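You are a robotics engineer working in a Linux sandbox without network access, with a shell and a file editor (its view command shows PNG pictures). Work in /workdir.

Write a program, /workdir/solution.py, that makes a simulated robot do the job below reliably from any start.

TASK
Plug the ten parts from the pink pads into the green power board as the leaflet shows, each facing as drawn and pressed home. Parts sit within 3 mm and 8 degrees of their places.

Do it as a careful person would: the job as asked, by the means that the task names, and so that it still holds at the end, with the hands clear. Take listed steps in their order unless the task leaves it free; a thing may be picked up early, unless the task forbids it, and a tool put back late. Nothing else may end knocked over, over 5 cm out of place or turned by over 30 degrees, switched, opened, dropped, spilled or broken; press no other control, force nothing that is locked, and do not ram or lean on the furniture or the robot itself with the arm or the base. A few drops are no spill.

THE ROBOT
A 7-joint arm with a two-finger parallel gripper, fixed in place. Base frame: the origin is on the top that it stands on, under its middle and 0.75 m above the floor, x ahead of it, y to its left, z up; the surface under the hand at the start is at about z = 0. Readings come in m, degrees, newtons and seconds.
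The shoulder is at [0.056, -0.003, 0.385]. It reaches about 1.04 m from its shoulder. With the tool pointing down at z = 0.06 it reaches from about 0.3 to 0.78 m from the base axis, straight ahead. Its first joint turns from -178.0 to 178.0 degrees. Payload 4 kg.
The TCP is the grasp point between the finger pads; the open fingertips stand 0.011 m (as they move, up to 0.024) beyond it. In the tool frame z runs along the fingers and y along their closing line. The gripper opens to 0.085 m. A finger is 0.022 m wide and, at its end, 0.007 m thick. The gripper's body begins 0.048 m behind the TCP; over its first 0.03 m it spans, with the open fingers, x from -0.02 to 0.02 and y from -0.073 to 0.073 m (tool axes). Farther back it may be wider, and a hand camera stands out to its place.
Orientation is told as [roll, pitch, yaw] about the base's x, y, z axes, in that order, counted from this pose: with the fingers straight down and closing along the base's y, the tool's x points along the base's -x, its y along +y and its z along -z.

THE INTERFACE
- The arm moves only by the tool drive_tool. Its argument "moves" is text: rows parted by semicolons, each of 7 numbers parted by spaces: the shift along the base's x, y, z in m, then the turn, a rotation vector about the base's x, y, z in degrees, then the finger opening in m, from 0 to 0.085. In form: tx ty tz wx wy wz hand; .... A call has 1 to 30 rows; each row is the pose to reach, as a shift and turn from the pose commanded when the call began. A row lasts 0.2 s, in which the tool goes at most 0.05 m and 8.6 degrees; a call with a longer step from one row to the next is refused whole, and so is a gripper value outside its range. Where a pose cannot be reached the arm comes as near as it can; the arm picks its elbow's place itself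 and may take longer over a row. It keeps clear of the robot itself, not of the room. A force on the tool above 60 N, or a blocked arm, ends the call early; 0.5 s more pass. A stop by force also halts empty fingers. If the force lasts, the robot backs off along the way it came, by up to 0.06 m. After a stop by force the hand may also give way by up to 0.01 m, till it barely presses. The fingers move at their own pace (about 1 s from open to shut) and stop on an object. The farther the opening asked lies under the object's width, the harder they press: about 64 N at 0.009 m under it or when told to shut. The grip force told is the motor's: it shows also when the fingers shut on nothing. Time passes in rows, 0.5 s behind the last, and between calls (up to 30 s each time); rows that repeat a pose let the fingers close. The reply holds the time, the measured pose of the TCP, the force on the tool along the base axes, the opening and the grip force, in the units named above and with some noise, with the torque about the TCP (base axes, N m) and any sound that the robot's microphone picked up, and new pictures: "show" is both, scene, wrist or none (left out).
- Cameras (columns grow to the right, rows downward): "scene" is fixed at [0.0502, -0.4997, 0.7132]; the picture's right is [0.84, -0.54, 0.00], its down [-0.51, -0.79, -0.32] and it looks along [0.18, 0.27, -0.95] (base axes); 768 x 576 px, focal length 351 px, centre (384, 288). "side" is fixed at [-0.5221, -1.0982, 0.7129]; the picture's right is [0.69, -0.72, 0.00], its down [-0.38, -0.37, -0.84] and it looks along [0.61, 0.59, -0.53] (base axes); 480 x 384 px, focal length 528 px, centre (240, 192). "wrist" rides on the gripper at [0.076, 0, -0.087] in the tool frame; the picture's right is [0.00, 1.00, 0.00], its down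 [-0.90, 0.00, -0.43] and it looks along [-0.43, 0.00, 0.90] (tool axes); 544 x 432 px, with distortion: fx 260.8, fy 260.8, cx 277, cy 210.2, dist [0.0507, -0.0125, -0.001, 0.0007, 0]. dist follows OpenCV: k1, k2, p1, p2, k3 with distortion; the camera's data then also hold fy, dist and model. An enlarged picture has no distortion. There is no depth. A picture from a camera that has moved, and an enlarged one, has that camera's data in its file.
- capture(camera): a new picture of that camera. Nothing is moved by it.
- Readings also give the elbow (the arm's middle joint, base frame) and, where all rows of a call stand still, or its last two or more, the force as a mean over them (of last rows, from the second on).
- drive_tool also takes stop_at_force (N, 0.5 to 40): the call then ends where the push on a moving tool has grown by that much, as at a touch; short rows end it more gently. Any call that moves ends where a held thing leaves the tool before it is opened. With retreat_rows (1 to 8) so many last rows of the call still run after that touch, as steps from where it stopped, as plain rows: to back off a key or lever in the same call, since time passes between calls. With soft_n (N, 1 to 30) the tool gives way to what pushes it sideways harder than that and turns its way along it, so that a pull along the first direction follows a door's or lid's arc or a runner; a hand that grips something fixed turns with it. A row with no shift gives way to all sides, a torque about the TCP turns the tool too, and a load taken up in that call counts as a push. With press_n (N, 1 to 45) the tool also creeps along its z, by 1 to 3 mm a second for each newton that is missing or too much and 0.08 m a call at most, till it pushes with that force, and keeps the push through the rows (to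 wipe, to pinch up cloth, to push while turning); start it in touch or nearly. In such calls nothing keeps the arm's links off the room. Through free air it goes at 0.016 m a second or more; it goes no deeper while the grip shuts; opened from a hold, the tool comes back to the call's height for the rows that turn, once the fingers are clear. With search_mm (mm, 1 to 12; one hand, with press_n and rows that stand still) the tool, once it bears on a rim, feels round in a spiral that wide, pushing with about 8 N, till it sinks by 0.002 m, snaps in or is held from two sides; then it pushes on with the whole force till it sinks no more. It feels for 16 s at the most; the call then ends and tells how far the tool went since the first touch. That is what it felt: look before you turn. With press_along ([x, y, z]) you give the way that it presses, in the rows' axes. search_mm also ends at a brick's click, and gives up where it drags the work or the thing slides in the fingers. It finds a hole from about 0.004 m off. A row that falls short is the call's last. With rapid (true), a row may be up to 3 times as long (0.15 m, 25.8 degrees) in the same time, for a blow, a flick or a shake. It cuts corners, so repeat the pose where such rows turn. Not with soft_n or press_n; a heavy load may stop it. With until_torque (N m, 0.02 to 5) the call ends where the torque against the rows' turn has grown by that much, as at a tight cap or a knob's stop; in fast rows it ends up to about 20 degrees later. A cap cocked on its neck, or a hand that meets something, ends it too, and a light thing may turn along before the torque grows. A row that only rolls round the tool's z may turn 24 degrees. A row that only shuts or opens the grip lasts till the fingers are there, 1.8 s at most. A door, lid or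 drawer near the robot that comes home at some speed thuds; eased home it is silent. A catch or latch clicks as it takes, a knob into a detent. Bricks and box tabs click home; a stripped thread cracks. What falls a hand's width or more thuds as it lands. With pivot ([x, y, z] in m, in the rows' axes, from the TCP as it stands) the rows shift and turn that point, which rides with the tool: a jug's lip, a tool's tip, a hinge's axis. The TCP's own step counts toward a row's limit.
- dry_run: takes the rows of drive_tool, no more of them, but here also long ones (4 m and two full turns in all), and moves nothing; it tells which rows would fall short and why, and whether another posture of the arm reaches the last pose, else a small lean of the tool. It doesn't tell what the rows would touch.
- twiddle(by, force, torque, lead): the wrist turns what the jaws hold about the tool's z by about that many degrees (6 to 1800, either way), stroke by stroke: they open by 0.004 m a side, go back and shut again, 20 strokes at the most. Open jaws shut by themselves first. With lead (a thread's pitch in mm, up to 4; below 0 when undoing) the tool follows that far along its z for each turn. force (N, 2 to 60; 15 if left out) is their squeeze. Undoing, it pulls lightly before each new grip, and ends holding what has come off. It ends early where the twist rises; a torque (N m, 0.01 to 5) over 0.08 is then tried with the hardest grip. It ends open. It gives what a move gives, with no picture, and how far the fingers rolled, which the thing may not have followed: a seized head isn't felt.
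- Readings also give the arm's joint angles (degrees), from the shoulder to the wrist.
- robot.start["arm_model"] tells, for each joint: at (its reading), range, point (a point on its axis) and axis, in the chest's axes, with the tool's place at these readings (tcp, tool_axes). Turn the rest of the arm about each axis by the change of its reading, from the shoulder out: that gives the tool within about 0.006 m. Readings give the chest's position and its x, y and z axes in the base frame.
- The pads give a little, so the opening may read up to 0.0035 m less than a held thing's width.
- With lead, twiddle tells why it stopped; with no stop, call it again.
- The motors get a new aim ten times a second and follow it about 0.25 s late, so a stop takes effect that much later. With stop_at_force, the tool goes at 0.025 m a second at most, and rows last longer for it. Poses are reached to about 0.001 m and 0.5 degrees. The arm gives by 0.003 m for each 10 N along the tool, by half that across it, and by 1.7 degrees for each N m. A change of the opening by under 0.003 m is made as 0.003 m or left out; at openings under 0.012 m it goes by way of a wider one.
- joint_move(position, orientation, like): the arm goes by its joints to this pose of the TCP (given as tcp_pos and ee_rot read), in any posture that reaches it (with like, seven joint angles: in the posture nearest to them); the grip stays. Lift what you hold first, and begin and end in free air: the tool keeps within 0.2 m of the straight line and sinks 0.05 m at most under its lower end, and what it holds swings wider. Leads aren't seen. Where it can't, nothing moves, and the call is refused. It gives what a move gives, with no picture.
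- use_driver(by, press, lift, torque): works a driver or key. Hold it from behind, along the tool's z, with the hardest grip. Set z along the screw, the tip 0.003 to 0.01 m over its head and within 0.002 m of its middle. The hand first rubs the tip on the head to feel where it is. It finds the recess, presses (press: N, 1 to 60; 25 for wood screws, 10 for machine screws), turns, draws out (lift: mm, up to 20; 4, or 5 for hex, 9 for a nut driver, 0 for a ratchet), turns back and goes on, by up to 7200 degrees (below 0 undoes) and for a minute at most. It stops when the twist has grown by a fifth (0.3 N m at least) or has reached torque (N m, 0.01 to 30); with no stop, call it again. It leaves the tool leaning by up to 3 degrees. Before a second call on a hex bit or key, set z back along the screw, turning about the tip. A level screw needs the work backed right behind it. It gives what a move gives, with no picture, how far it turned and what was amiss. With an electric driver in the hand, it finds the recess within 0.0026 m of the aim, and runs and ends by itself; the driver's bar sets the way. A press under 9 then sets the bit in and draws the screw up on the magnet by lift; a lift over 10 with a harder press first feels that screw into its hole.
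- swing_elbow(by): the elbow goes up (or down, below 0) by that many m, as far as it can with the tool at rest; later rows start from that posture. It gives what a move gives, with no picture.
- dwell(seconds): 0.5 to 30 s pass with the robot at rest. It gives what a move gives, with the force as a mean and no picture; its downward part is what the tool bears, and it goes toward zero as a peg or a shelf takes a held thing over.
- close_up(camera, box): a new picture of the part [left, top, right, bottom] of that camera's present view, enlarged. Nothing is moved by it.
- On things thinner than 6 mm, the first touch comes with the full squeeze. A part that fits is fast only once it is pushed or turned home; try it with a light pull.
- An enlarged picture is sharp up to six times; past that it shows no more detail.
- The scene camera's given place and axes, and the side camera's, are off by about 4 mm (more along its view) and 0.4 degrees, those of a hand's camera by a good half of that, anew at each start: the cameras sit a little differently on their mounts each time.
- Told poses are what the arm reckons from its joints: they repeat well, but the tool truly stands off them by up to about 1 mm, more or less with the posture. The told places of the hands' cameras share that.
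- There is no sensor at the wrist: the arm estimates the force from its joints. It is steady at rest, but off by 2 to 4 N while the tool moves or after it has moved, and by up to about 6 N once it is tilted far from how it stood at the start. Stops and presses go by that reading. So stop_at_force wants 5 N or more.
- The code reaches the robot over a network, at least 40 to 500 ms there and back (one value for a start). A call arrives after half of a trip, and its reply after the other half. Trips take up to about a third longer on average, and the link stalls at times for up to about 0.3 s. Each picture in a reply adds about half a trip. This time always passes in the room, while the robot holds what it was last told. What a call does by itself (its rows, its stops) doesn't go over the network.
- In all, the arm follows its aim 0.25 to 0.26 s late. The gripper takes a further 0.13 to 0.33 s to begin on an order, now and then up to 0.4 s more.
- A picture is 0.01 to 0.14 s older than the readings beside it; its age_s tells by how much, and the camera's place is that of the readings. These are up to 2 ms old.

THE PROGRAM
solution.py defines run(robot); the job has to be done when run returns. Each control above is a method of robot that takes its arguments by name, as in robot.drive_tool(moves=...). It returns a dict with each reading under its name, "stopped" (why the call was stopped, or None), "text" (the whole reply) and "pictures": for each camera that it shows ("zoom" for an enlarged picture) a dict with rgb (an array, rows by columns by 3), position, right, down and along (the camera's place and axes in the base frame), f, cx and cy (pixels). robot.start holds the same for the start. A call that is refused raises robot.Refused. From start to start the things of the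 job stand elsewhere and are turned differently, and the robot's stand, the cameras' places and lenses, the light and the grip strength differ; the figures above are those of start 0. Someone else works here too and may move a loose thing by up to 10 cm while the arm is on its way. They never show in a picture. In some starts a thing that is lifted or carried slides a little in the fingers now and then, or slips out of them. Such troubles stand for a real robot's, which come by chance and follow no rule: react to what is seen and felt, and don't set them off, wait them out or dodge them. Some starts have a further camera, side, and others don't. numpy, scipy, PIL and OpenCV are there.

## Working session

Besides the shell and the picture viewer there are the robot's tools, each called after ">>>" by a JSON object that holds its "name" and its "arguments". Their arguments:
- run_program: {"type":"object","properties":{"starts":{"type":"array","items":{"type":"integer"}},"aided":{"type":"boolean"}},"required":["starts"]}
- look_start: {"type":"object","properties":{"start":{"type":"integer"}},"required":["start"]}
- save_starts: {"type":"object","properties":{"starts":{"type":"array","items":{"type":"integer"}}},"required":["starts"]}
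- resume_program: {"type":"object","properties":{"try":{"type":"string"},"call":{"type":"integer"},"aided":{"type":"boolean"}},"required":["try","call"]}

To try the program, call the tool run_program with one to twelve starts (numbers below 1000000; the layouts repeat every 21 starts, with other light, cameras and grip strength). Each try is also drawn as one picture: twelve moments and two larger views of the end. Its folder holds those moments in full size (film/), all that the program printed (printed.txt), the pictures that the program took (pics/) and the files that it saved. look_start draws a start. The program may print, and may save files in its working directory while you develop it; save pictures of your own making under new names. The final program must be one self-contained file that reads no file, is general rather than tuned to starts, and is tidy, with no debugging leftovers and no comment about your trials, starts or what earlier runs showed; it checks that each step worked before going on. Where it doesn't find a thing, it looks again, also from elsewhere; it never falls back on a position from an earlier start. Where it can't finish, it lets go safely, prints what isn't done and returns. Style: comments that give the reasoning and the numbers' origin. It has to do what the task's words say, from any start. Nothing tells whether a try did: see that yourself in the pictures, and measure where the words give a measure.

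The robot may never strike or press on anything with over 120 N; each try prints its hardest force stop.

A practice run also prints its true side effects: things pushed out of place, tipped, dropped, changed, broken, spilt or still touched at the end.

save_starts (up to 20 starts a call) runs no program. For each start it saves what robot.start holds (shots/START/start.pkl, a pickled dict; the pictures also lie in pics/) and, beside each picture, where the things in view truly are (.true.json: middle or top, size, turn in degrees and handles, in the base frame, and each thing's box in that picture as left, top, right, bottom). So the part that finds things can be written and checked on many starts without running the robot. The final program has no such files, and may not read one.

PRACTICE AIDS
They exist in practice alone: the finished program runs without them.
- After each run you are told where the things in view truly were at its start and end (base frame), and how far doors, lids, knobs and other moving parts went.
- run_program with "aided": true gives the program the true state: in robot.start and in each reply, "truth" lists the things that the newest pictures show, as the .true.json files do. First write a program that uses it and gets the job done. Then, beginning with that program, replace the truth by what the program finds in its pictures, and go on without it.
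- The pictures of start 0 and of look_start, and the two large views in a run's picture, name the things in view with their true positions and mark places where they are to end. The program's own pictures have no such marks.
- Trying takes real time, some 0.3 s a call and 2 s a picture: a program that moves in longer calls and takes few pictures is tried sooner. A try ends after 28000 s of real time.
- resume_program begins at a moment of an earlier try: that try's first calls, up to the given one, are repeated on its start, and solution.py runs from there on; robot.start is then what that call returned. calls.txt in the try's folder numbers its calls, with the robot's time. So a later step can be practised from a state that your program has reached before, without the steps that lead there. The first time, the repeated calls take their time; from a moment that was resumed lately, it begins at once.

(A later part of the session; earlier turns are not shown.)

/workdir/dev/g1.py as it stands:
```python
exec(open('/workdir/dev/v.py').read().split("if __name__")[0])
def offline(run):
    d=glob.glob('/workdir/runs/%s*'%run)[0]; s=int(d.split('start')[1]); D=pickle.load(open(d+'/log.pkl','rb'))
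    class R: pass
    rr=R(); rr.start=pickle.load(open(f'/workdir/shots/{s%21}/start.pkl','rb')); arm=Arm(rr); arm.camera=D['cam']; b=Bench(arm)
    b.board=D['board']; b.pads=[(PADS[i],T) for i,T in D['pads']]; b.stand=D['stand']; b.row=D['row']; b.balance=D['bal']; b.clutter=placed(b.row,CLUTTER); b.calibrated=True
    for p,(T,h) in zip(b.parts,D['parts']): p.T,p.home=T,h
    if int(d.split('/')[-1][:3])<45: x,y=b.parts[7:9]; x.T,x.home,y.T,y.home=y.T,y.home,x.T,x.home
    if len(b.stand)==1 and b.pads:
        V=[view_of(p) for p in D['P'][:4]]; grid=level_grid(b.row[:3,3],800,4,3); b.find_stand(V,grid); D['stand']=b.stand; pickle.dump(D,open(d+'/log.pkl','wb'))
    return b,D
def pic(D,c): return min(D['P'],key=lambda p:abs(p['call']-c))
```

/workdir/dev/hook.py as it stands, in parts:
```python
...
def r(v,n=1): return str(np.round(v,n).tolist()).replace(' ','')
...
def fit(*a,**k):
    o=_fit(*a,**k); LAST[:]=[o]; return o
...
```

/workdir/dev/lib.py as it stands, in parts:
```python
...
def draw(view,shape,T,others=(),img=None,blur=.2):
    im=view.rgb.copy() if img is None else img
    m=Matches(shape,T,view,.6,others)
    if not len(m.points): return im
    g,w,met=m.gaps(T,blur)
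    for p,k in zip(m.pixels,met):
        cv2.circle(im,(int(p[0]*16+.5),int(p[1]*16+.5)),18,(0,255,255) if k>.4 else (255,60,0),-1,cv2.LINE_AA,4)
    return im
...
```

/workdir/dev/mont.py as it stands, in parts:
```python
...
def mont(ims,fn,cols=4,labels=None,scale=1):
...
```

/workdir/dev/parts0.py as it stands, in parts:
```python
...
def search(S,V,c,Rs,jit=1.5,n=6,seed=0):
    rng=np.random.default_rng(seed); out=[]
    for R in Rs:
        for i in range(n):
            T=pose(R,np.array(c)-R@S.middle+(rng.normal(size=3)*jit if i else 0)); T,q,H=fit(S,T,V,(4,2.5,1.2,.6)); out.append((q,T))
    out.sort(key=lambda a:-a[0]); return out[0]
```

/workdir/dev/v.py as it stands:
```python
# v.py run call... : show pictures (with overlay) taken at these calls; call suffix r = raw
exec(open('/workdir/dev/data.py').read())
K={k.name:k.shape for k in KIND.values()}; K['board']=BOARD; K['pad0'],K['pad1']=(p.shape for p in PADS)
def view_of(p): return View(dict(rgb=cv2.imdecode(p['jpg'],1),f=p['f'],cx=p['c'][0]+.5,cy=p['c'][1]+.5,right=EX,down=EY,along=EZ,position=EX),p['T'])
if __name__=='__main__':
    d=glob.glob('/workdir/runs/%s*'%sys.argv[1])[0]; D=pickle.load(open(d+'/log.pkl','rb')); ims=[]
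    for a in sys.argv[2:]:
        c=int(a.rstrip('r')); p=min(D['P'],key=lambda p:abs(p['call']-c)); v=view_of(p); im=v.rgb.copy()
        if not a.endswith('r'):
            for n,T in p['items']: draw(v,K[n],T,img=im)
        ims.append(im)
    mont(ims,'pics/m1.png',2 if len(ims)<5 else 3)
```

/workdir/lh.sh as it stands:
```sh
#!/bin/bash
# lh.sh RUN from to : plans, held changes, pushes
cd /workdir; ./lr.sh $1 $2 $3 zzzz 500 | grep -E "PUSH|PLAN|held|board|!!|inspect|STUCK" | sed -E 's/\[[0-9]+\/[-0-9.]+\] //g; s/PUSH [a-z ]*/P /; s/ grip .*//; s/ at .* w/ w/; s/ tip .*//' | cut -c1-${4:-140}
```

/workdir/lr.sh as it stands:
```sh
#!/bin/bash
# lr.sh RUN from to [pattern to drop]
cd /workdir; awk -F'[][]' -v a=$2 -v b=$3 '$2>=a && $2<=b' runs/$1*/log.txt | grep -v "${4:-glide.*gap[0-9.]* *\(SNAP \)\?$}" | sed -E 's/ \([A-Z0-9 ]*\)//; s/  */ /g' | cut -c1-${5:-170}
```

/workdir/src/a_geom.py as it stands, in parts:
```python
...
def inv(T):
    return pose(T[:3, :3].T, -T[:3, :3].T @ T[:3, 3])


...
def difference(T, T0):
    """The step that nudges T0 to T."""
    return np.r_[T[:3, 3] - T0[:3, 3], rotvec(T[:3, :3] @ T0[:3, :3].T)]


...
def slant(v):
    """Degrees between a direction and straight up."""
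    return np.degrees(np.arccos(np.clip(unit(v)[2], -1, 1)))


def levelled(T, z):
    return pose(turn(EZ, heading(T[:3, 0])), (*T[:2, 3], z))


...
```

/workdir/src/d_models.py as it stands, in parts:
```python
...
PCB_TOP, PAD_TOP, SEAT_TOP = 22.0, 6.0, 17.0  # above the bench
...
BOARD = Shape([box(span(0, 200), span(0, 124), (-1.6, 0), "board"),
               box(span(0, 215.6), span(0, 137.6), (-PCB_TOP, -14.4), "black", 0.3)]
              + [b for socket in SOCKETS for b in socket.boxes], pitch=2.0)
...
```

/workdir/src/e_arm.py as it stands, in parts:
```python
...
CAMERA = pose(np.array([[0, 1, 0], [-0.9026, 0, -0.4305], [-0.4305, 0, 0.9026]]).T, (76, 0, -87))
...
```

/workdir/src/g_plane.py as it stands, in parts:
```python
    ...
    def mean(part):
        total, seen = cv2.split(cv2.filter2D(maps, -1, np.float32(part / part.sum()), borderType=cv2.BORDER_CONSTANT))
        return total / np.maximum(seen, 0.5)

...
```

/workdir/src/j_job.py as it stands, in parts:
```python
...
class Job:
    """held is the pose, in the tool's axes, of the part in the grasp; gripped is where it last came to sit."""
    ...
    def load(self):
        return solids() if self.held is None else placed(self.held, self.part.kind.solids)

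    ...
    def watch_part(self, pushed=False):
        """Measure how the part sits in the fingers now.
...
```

View /workdir/pics/m1.png

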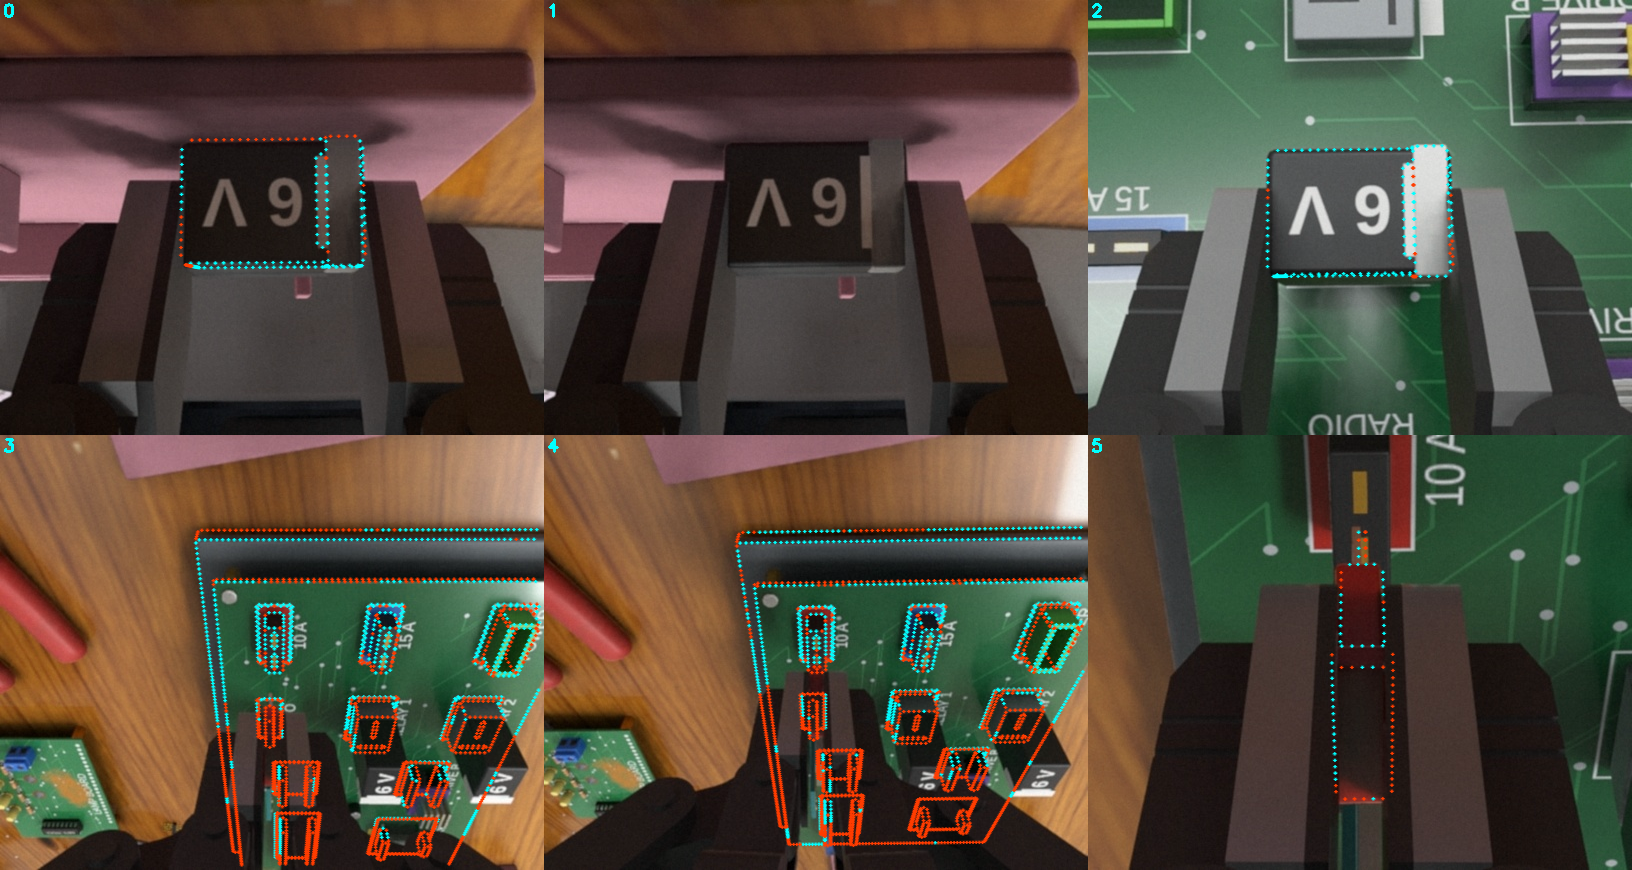

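```bash
cd /workdir && cat > dev/c6.py <<'E'
exec(open('/workdir/dev/g1.py').read())
import re,json
for d in sorted(glob.glob('/workdir/runs/05[0-2]*')):
    D=pickle.load(open(d+'/log.pkl','rb')); L=open(d+'/log.txt').read()
    m=difference(inv(CAMERA)@D['cam'],np.eye(4))*[1,1,1,57.3,57.3,57.3]
    sh=[float(x) for x in re.findall(r'   board \[.*\] ([\d.]+)',L)]
    hs=[float(x) for x in re.findall(r'\)(-?[\d.]+)@-?\d+ SNAP',L)]
    dz=[p['items'][0][1][2,3]-PCB_TOP for p in D['P'] if p['tag']=='board']
    print(d[-3:],np.round(m,1),'share %.2f'%np.median(sh),'snapz %.1f'%np.median(hs),'boardz %.2f'%np.median(dz),'miss',len(re.findall(r'PUSH.* no \d',L)))
E
python dev/c6.py
```

```text
265 [ 1.2 -0.3 -1.2 -0.1 -0.   0. ] share 0.67 snapz -0.3 boardz 0.16 miss 2
266 [ 3.2 -0.5 -0.4  0.1  0.   0. ] share 0.66 snapz -0.6 boardz 0.10 miss 3
267 [-0.1 -0.2 -2.3 -0.2 -0.   0.2] share 0.58 snapz -0.5 boardz 0.32 miss 3
268 [ 1.9  0.4  7.4 -0.   0.2  0.1] share 0.72 snapz -0.5 boardz 0.09 miss 0
269 [ 2.6  0.3  0.9 -0.  -0.1  0. ] share 0.72 snapz -0.4 boardz 0.18 miss 0
271 [ 0.2  0.3 -1.5 -0.1  0.  -0.1] share 0.71 snapz -0.2 boardz 0.28 miss 0
273 [ 1.1 -1.7 -2.4 -0.  -0.1  0.2] share 0.63 snapz -0.3 boardz 0.23 miss 0
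274 [-0.2 -0.3  1.5 -0.1 -0.2 -0.2] share 0.71 snapz -0.5 boardz 0.49 miss 0
275 [ 2.5  1.6 -0.5 -0.  -0.4  0. ] share 0.62 snapz -0.5 boardz 0.11 miss 11
276 [ 0.7  0.4  0.5 -0.1  0.1  0.3] share 0.72 snapz -0.3 boardz 0.25 miss 16
278 [-1.1 -2.1 -8.1 -0.3  0.  -0.1] share 0.67 snapz -0.2 boardz 0.36 miss 2
279 [-2.8  1.5 -1.1 -0.4 -0.1  0.1] share 0.69 snapz -0.1 boardz 0.21 miss 1
280 [-0.2  0.3  2.2  0.  -0.1 -0.3] share 0.68 snapz -0.1 boardz 0.25 miss 0
282 [ 2.7 -0.2  3.   0.  -0.2  0. ] share 0.69 snapz 0.2 boardz -0.11 miss 1
291 [-0.5 -0.2  4.9 -0.1 -0.  -0.2] share 0.67 snapz -0.2 boardz 0.17 miss 1
293 [ 0.6  0.8  0.2  0.1 -0.2  0.2] share 0.74 snapz 0.0 boardz -0.01 miss 3
294 [-1.3 -0.1 -2.6 -0.2  0.1  0.1] share 0.70 snapz -0.6 boardz 0.15 miss 0
295 [-1.1 -0.4 -2.1  0.2 -0.1 -0.2] share 0.55 snapz -0.2 boardz 0.30 miss 3
296 [ 0.7 -1.7 -2.2 -0.  -0.4  0.1] share 0.73 snapz -0.5 boardz 0.33 miss 4
297 [ 0.9 -0.8  4.6 -0.4 -0.3  0.4] share 0.54 snapz -0.8 boardz 0.00 miss 16
298 [-2.1 -0.6  1.7 -0.1 -0.1  0.1] share 0.61 snapz 0.1 boardz 0.06 miss 0
299 [ 0.1 -1.   3.  -0.1 -0.   0.2] share 0.72 snapz -0.3 boardz 0.07 miss 2
300 [-1.1 -1.9 -2.3 -0.1 -0.4  0.2] share 0.70 snapz -0.3 boardz 0.22 miss 0
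301 [1.  2.2 0.9 0.4 0.1 0.1] share 0.69 snapz -0.1 boardz 0.18 miss 0
302 [-1.6  0.1  0.2 -0.1 -0.1 -0. ] share 0.64 snapz -0.3 boardz 0.37 miss 4
303 [ 0.7 -0.2 -0.3 -0.4 -0.2  0.4] share 0.62 snapz -0.3 boardz 0.11 miss 2
```

```bash
cd /workdir && ./lh.sh 052_start297 565 580; ./lh.sh 052_start297 805 845 | cut -c1-130; python dev/v.py 052_start297 606r 615r 640r 818 832r 841r
```

```text
[568] inspect red fuse True 0.81/0.75 [41.3,-687.6,15.1]
[569] PLAN red fuse w5.2 bite7.5 ax1 lean 15/15 camdn
[579] held [0.1,-0.2,0.0] [-0.2,0.0,0.1] 0.54
[808] held [0.1,-0.2,0.0] [-0.2,-0.0,0.1] 0.53
[814] held [0.2,-0.3,0.0] [0.1,-0.1,-0.1] 0.63
[817] board [0.0,0.1,0.4] 0.50
[818] held [0.2,-0.1,0.1] [0.4,-0.1,-0.1] 0.44
[820] board [-0.0,0.3,-0.6] 0.50
[821] held [0.2,0.0,0.0] [0.2,-0.2,-0.2] 0.53
[843] P (-0.1,-0.4)6.0@0 5.1@3 5.1@8 5.1@11 5.1@17 5.2@21 5.1@24 4.9@31 4.7@34 4.2@37 3.6@41 4.1@0 no 41
[844] held [1.1,0.3,-2.8] [-0.1,8.8,-0.2] 0.62
```

View /workdir/pics/m1.png

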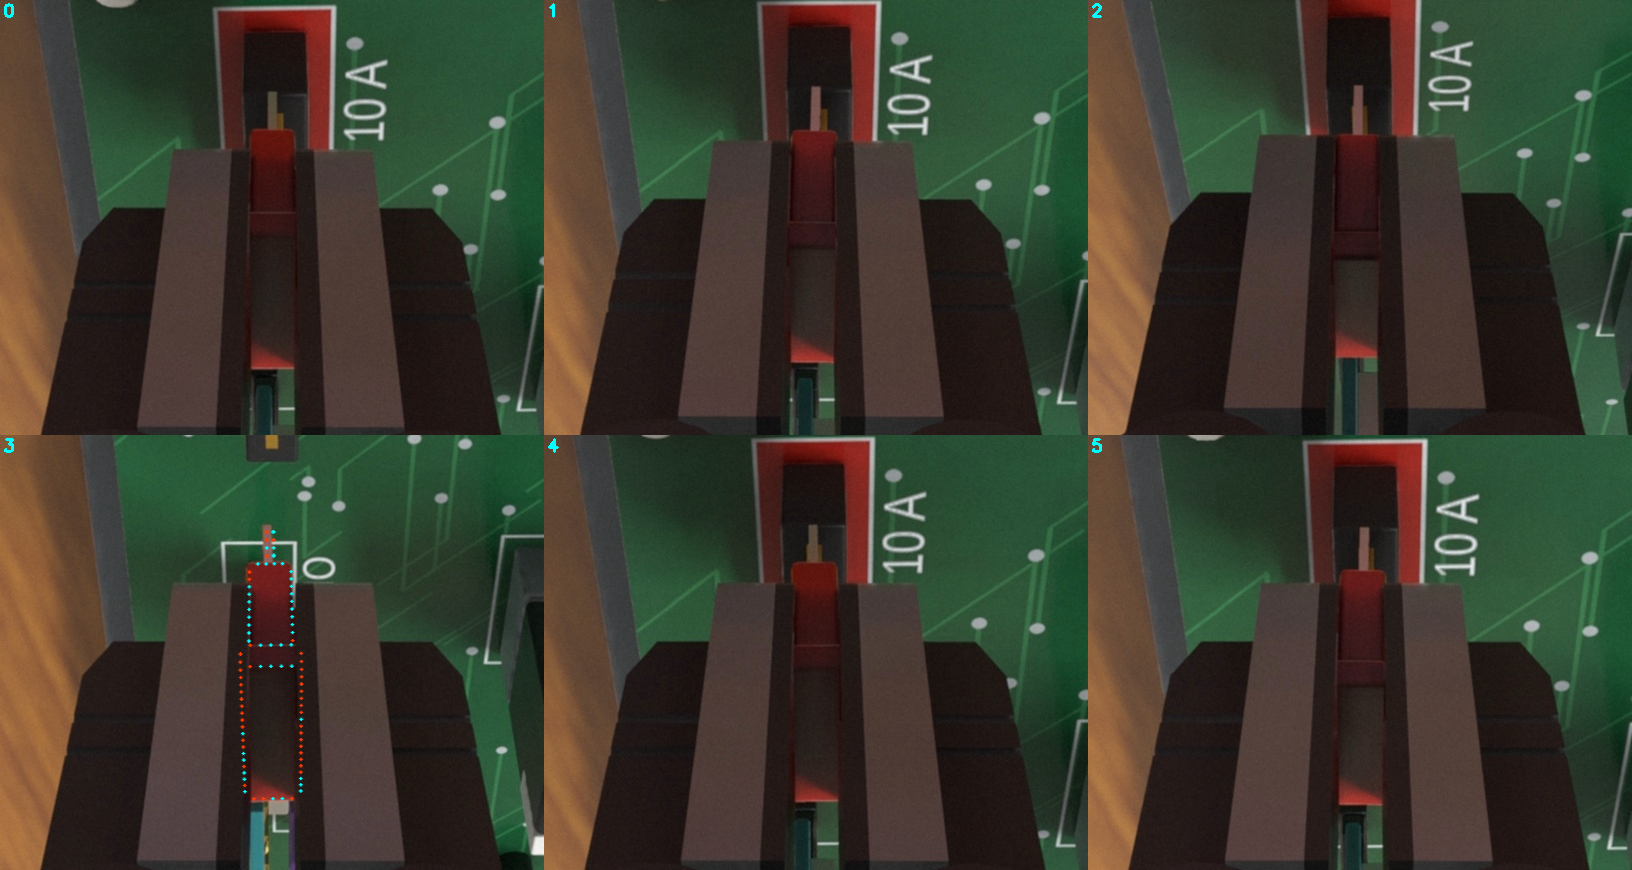

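```bash
cd /workdir && cat > dev/c7.py <<'E'
exec(open('/workdir/dev/g1.py').read())
b,D=offline(sys.argv[1]); ims=[]
P=[p for p in D['P'] if p['call']<24][4:9]
B=[p for p in D['P'] if p['tag']=='board'][0]['items'][0][1]
for p in P:
    p=dict(p,T=p['tool']@D['cam']); v=view_of(p)
    for reach in ((6,4,2.5,1.2,.6),(1.2,.6)):
        T,s=fit(BOARD,levelled(B,PCB_TOP),[v],reach); print(p['call'],'%.2f'%s,np.round(difference(T,levelled(B,PCB_TOP))*[1,1,1,57,57,57],2),'along %.1f'%((T-levelled(B,PCB_TOP))[:3,3]@v.T[:3,2]),'dist %.0f lean %.0f'%(np.linalg.norm(v.T[:3,3]-B[:3,3]),slant(-v.T[:3,2])))
    im=v.rgb.copy(); draw(v,BOARD,T,img=im); ims.append(im)
ims.append(v.rgb)
mont(ims,'pics/m1.png',3)
E
python dev/c7.py 052_start297; ./lh.sh 052_start297 0 1000 | grep "inspect.*True" | cut -c1-80; cat runs/052_start297/pics/000_wrist.json 2>/dev/null | head -c 700; ls runs/052_start297 runs/052_start297/pics | head -20
```

```text
11 0.54 [ 0.53 -0.04 -0.19  0.17 -0.22 -0.01] along 0.1 dist 264 lean 15
11 0.54 [ 0.53 -0.04 -0.19  0.17 -0.22 -0.01] along 0.1 dist 264 lean 15
14 0.53 [ 0.6  -0.47 -0.02  0.01 -0.11 -0.05] along 0.5 dist 266 lean 36
14 0.53 [ 0.6  -0.47 -0.02  0.01 -0.11 -0.05] along 0.4 dist 266 lean 36
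16 0.56 [ 0.3  -0.61 -0.19 -0.11  0.04  0.04] along -0.1 dist 260 lean 36
16 0.56 [ 0.3  -0.61 -0.19 -0.1   0.04  0.04] along -0.1 dist 260 lean 36
19 0.51 [ 0.28  0.11  0.69  0.1  -0.13 -0.11] along -0.6 dist 259 lean 41
19 0.51 [ 0.27  0.12  0.69  0.1  -0.14 -0.11] along -0.6 dist 259 lean 41
21 0.50 [ 0.48  0.46 -0.25 -0.07  0.03  0.09] along 0.2 dist 259 lean 28
21 0.50 [ 0.49  0.46 -0.27 -0.07  0.04  0.09] along 0.2 dist 259 lean 28
[37] inspect controller True 0.93/0.79 [98.4,-184.6,16.8]
[88] inspect display True 0.91/0.85 [120.1,-278.6,8.8]
[136] inspect driver True 0.84/0.82 [31.0,-252.0,17.5]
[175] inspect driver True 0.69/0.82 [45.6,-169.0,17.5]
[221] inspect radio True 0.72/0.87 [-12.0,-205.3,15.6]
[269] inspect relay True 0.82/0.79 [33.8,-570.0,12.2]
[301] inspect relay True 0.68/0.76 [-11.9,-238.9,12.9]
[438] inspect relay True 0.75/0.74 [43.3,-460.8,34.9]
[460] inspect relay True 0.77/0.80 [-19.0,-598.3,12.2]
[513] inspect relay True 0.48/0.82 [95.3,-687.4,15.5]
[568] inspect red fuse True 0.81/0.75 [41.3,-687.6,15.1]
[698] inspect red fuse True 0.86/0.89 [57.5,-642.8,6.5]
[727] inspect red fuse True 0.80/0.90 [58.8,-644.8,6.5]
[756] inspect red fuse True 0.88/0.88 [70.7,-645.0,7.2]
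[797] inspect red fuse True 0.81/0.70 [41.0,-687.6,15.2]
[891] inspect red fuse True 0.87/0.80 [66.8,-653.7,6.7]
[926] inspect red fuse True 0.78/0.87 [-12.8,-599.8,6.8]
[972] inspect red fuse True 0.83/0.70 [40.6,-687.6,15.0]
{"position": [0.0685, -0.5233, 0.3528], "right": [-0.0006, 1.0, -0.0009], "down": [0.902, 0.001, 0.4318], "along": [0.4318, -0.0006, -0.9019], "f": 260.8, "cx": 277.0, "cy": 210.2, "fy": 260.8, "dist": [0.0507, -0.0125, -0.001, 0.0007, 0], "model": "radial", "age_s": 0.022}runs/052_start297:
calls.txt
film
film.png
log.pkl
log.txt
pics
printed.txt
solution.py

runs/052_start297/pics:
000_scene.json
000_scene.png
000_side.json
000_side.png
000_wrist.json
000_wrist.png
003_zoom.json
003_zoom.png
006_zoom.json
```

View /workdir/pics/m1.png

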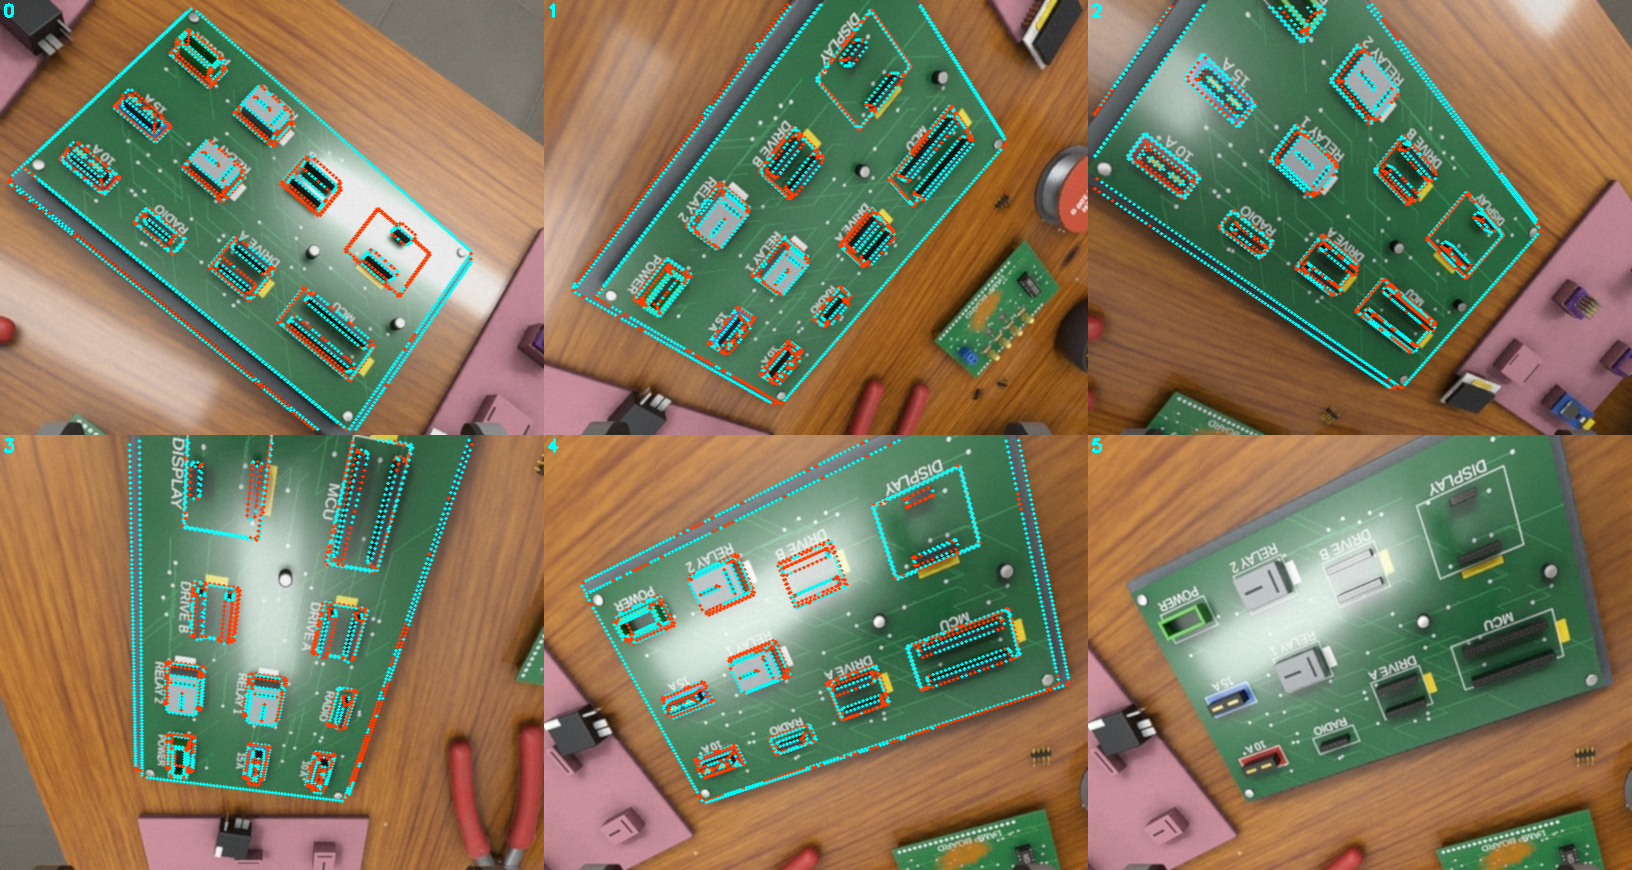

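```bash
cd /workdir && cat > dev/c8.py <<'E'
import glob,re,numpy as np
rows=[]
for d in sorted(glob.glob('/workdir/runs/04[7-9]*')+glob.glob('/workdir/runs/05*')):
    L=open(d+'/log.txt').read().splitlines(); cur=None
    for l in L:
        m=re.search(r'inspect (.*?) \(.* True .* \[(.*),(.*),(.*)\]',l)
        if m: insp=float(m[4]); xy=float(m[2]),float(m[3])
        m=re.search(r'PLAN (.*?) \(.* at \[.*,(.*)\] tilt(\d+) dir .* lean (\d+)/(\d+) cam(\w+)',l)
        if m: cur=dict(n=m[1],z=float(m[2]),insp=insp,tilt=int(m[3]),lean=int(m[5]),cam=m[6],xy=xy,run=d[-3:],dz=0)
        elif 'PLAN' in l: cur=None
        m=re.search(r'held \[(.*?)\]',l)
        if m and cur: cur['dz']=float(m[1].split(',')[2])
        if 'PUSH' in l and cur:
            m=re.search(r'\)(-?[\d.]+)@(-?\d+) \S+ SNAP',l)
            if m: rows.append(dict(cur,h=float(m[1]),F=int(m[2])))
            cur=None
S=[r for r in rows if r['tilt']<8 and abs(r['insp']-17)<2.5 and abs(r['dz'])<1 and r['F']<27]
for n in sorted({r['n'] for r in S})+['']:
    x,y=np.array([(r['insp']-17,r['h']) for r in S if n in r['n']]).T
    if len(x)>4: k=np.polyfit(x,y,1); print('%-12s n%3d insp %.2f+-%.2f  h %.2f+-%.2f slope %.2f resid %.2f  if clamped %.2f+-%.2f'%(n,len(x),x.mean(),x.std(),y.mean(),y.std(),k[0],(y-np.polyval(k,x)).std(),(y-x).mean(),(y-x).std()))
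print([(r['run'],r['n'][:5],round(r['insp']-17,1),r['h']) for r in S if abs(r['insp']-17)>.9])
E
python dev/c8.py
```

```text
blue fuse    n 21 insp -0.04+-0.44  h -0.63+-0.51 slope 0.95 resid 0.30  if clamped -0.59+-0.30
controller   n 12 insp -0.12+-0.20  h -0.53+-0.34 slope -0.03 resid 0.34  if clamped -0.42+-0.40
display      n 18 insp 0.12+-0.23  h -0.18+-0.32 slope 0.92 resid 0.24  if clamped -0.31+-0.24
driver       n 65 insp 0.27+-0.34  h -0.15+-0.44 slope 0.79 resid 0.35  if clamped -0.42+-0.36
radio        n 36 insp -0.21+-0.70  h -0.14+-0.97 slope 0.98 resid 0.68  if clamped 0.07+-0.68
red fuse     n 23 insp -0.14+-0.33  h -0.77+-0.59 slope 0.75 resid 0.53  if clamped -0.62+-0.54
relay        n 25 insp -0.15+-0.26  h -0.17+-0.29 slope 0.67 resid 0.23  if clamped -0.02+-0.24
             n200 insp 0.01+-0.46  h -0.30+-0.62 slope 0.80 resid 0.49  if clamped -0.31+-0.50
[('249', 'radio', -1.2, -0.1), ('257', 'drive', 1.0, 0.4), ('253', 'red f', -1.0, -1.6), ('256', 'drive', 1.6, 0.2), ('258', 'radio', -1.2, -1.0), ('264', 'drive', 1.0, 0.6), ('264', 'radio', 1.5, 2.0), ('277', 'blue ', 1.1, 0.6), ('266', 'radio', -1.8, -1.0), ('267', 'radio', 1.3, 2.0), ('295', 'blue ', -1.1, -1.3), ('296', 'radio', -1.0, -0.9), ('297', 'radio', -1.4, -2.2)]
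```

```bash
cd /workdir && cat > dev/h11.py <<'E'
# h11.py RUN call : first-look hypotheses
exec(open('/workdir/dev/g1.py').read())
KK={k.name:k for k in KIND.values()}
class O: pass
b,D=offline(sys.argv[1]); p=pic(D,int(sys.argv[2])); n,T=p['items'][0]; kind=KK[n]
j=Job.__new__(Job); j.bench=b; j.arm=b.arm; j.holding=lambda: True
j.part=O(); j.part.kind=kind; j.part.name=n; j.grasp=O(); j.grasp.bite=6; j.held=j.gripped=inv(p['G']); j.edges=np.nan
j.arm.T,j.arm.gap=p['tool'],p['gap']; j.arm.look=lambda *a: view_of(p)
S0=Sighting; ims=[]
def Sighting(*a):
    s=S0(*a); print('%.2f %.2f'%(s.share,s.match),np.round(difference(inv(p['tool'])@s.T,inv(p['G']))*[1,1,1,57,57,57],1))
    v=view_of(p); im=v.rgb.copy(); draw(v,kind.shape,s.T,img=im); ims.append(cv2.resize(im[100:330,130:420],None,fx=1.8,fy=1.8)); return s
j.watch_part(); mont(ims[:3],'pics/m1.png',3)
E
python dev/h11.py 052_start297 312; ./lr.sh 052_start297 300 312 | cut -c1-140; cat > dev/c9.py <<'E'
import glob,re,numpy as np
A=[];B=[]
for d in sorted(glob.glob('/workdir/runs/%s*'%__import__('sys').argv[1])):
    k=9
    for l in open(d+'/log.txt'):
        if 'PLAN' in l: k=0; name=l.split('PLAN ')[1][:8]+re.search(r'( lean \S+ \w+|$)',l)[1]
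        m=re.match(r'\[(\d+)\]\s+held \[(.*?)\] \[(.*?)\] ([\d.]+)',l)
        if m:
            now=np.array([float(x) for x in (m[2]+','+m[3]).split(',')])[[0,2,4]]
            if k==0: A.append(now); first=now; s0=m[4]
            if k==1:
                B.append(now-first)
                if np.abs(first).max()>1.2 or np.abs(now-first)[:2].max()>.7: print(d[-3:],m[1],name,first,s0,now,m[4])
            k+=1
print(len(A),np.std(A,0).round(2),np.std(B,0).round(2),np.mean(B,0).round(2))
E
python dev/c9.py 052
```

```text
0.68 0.08 [0.3 0.1 0.2 0.  0.5 0.2]
0.80 0.02 [0.7 0.1 1.2 0.2 2.8 0. ]
0.80 0.02 [0.6 0.1 1.5 0.2 2.8 0. ]
0.77 0.02 [ 0.4  0.1  1.7  0.2  2.8 -0. ]
0.56 0.12 [-2.   0.3  4.5  0.3 -7.5  0.1]
0.41 0.01 [-0.3  0.3  6.8  0.2 -1.4  0.2]
[301] inspect relay True 0.68/0.76 [-11.9,-238.9,12.9]
[302] pad 0.64 [0.1,0.0,0.1]
[302] PLAN relay at [-11.9,-238.9,13.5] tilt90 dir 1s w21.7 bite6.0 ax0 lean 50/40 camup tip [0.0,4.2,13.9]
[303] grip 27.7 -> 27.8 0N F [-1.1,0.6,1.1]
[311] grip 0.0 -> 21.8 69N F [1.1,-0.9,1.3]
[312] held [0.6,0.1,1.5] [0.2,2.9,-0.0] 0.72 grip 21.8 69N
297 315 relay (R lean 50/40 camup [0.6 1.5 2.9] 0.72 [0.6 1.5 3.8] 0.74
297 1337 blue fus lean 46/40 camup [-0.1  1.  -3.7] 0.70 [-0.2  1.  -3.8] 0.80
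302 605 relay (R lean 50/40 camup [0.5 0.  2.5] 0.66 [ 0.2 -0.2  1.9] 0.70
303 59 controll lean 15/15 camdn [0.1 0.1 0. ] 0.64 [0.  1.6 1.1] 0.67
303 85 controll lean 0/0 camdn [ 0.5  1.3 -0.4] 0.67 [0.5 1.3 0.1] 0.73
178 [0.3  0.28 0.51] [0.07 0.12 0.37] [-0.01  0.    0.07]
```

View /workdir/pics/m1.png

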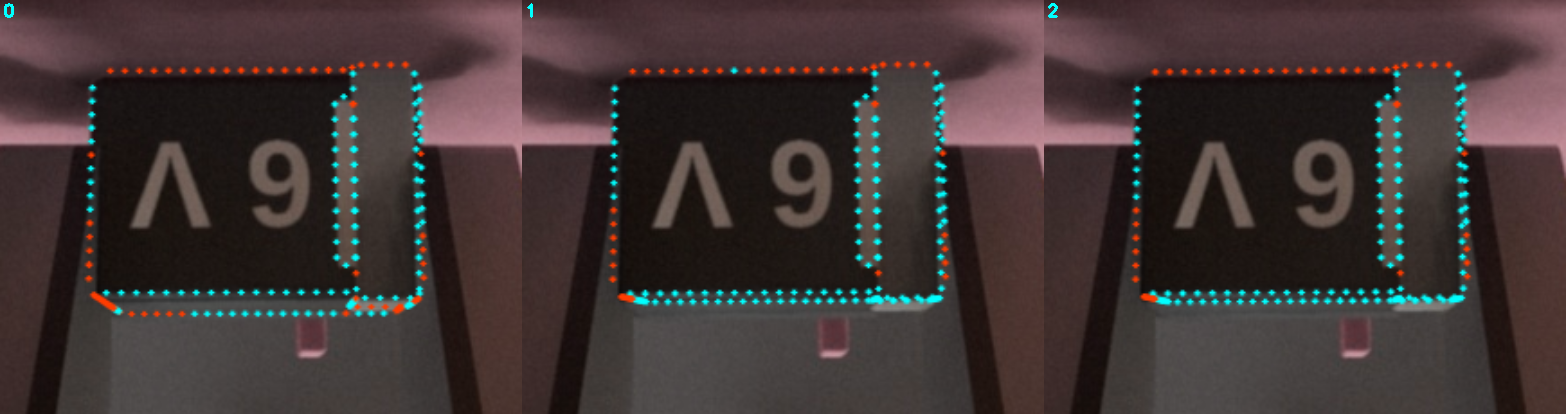

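```bash
cd /workdir && ls && wc -l src/* && cat mk.sh && ls runs | tail -30
```

```text
__pycache__
dev
keep
lg.sh
lh.sh
lr.sh
lu.sh
mk.sh
pics
runs
shots
solution.py
src
start0
tab.py
tmp
    79 src/a_geom.py
    61 src/a_space.py
   229 src/b_shape.py
   165 src/d_models.py
   310 src/e_arm.py
   204 src/f_sight.py
    72 src/g_plane.py
   348 src/h_bench.py
   257 src/i_plan.py
   485 src/j_job.py
  2210 total
#!/bin/bash
# mk.sh [extra files]: build solution.py
cd /workdir; python - src/[a-y]_*.py "$@" <<'E'
import sys
open('solution.py','w').write('\n\n\n'.join(open(f).read().strip('\n') for f in sys.argv[1:])+'\n')
E
python -m py_compile solution.py
049_start262
049_start263
049_start264
049_start277
050_start265
050_start266
050_start267
050_start268
050_start269
050_start271
051_start273
051_start274
051_start275
051_start276
051_start278
051_start279
051_start280
051_start282
051_start291
051_start293
052_start294
052_start295
052_start296
052_start297
052_start298
052_start299
052_start300
052_start301
052_start302
052_start303
```

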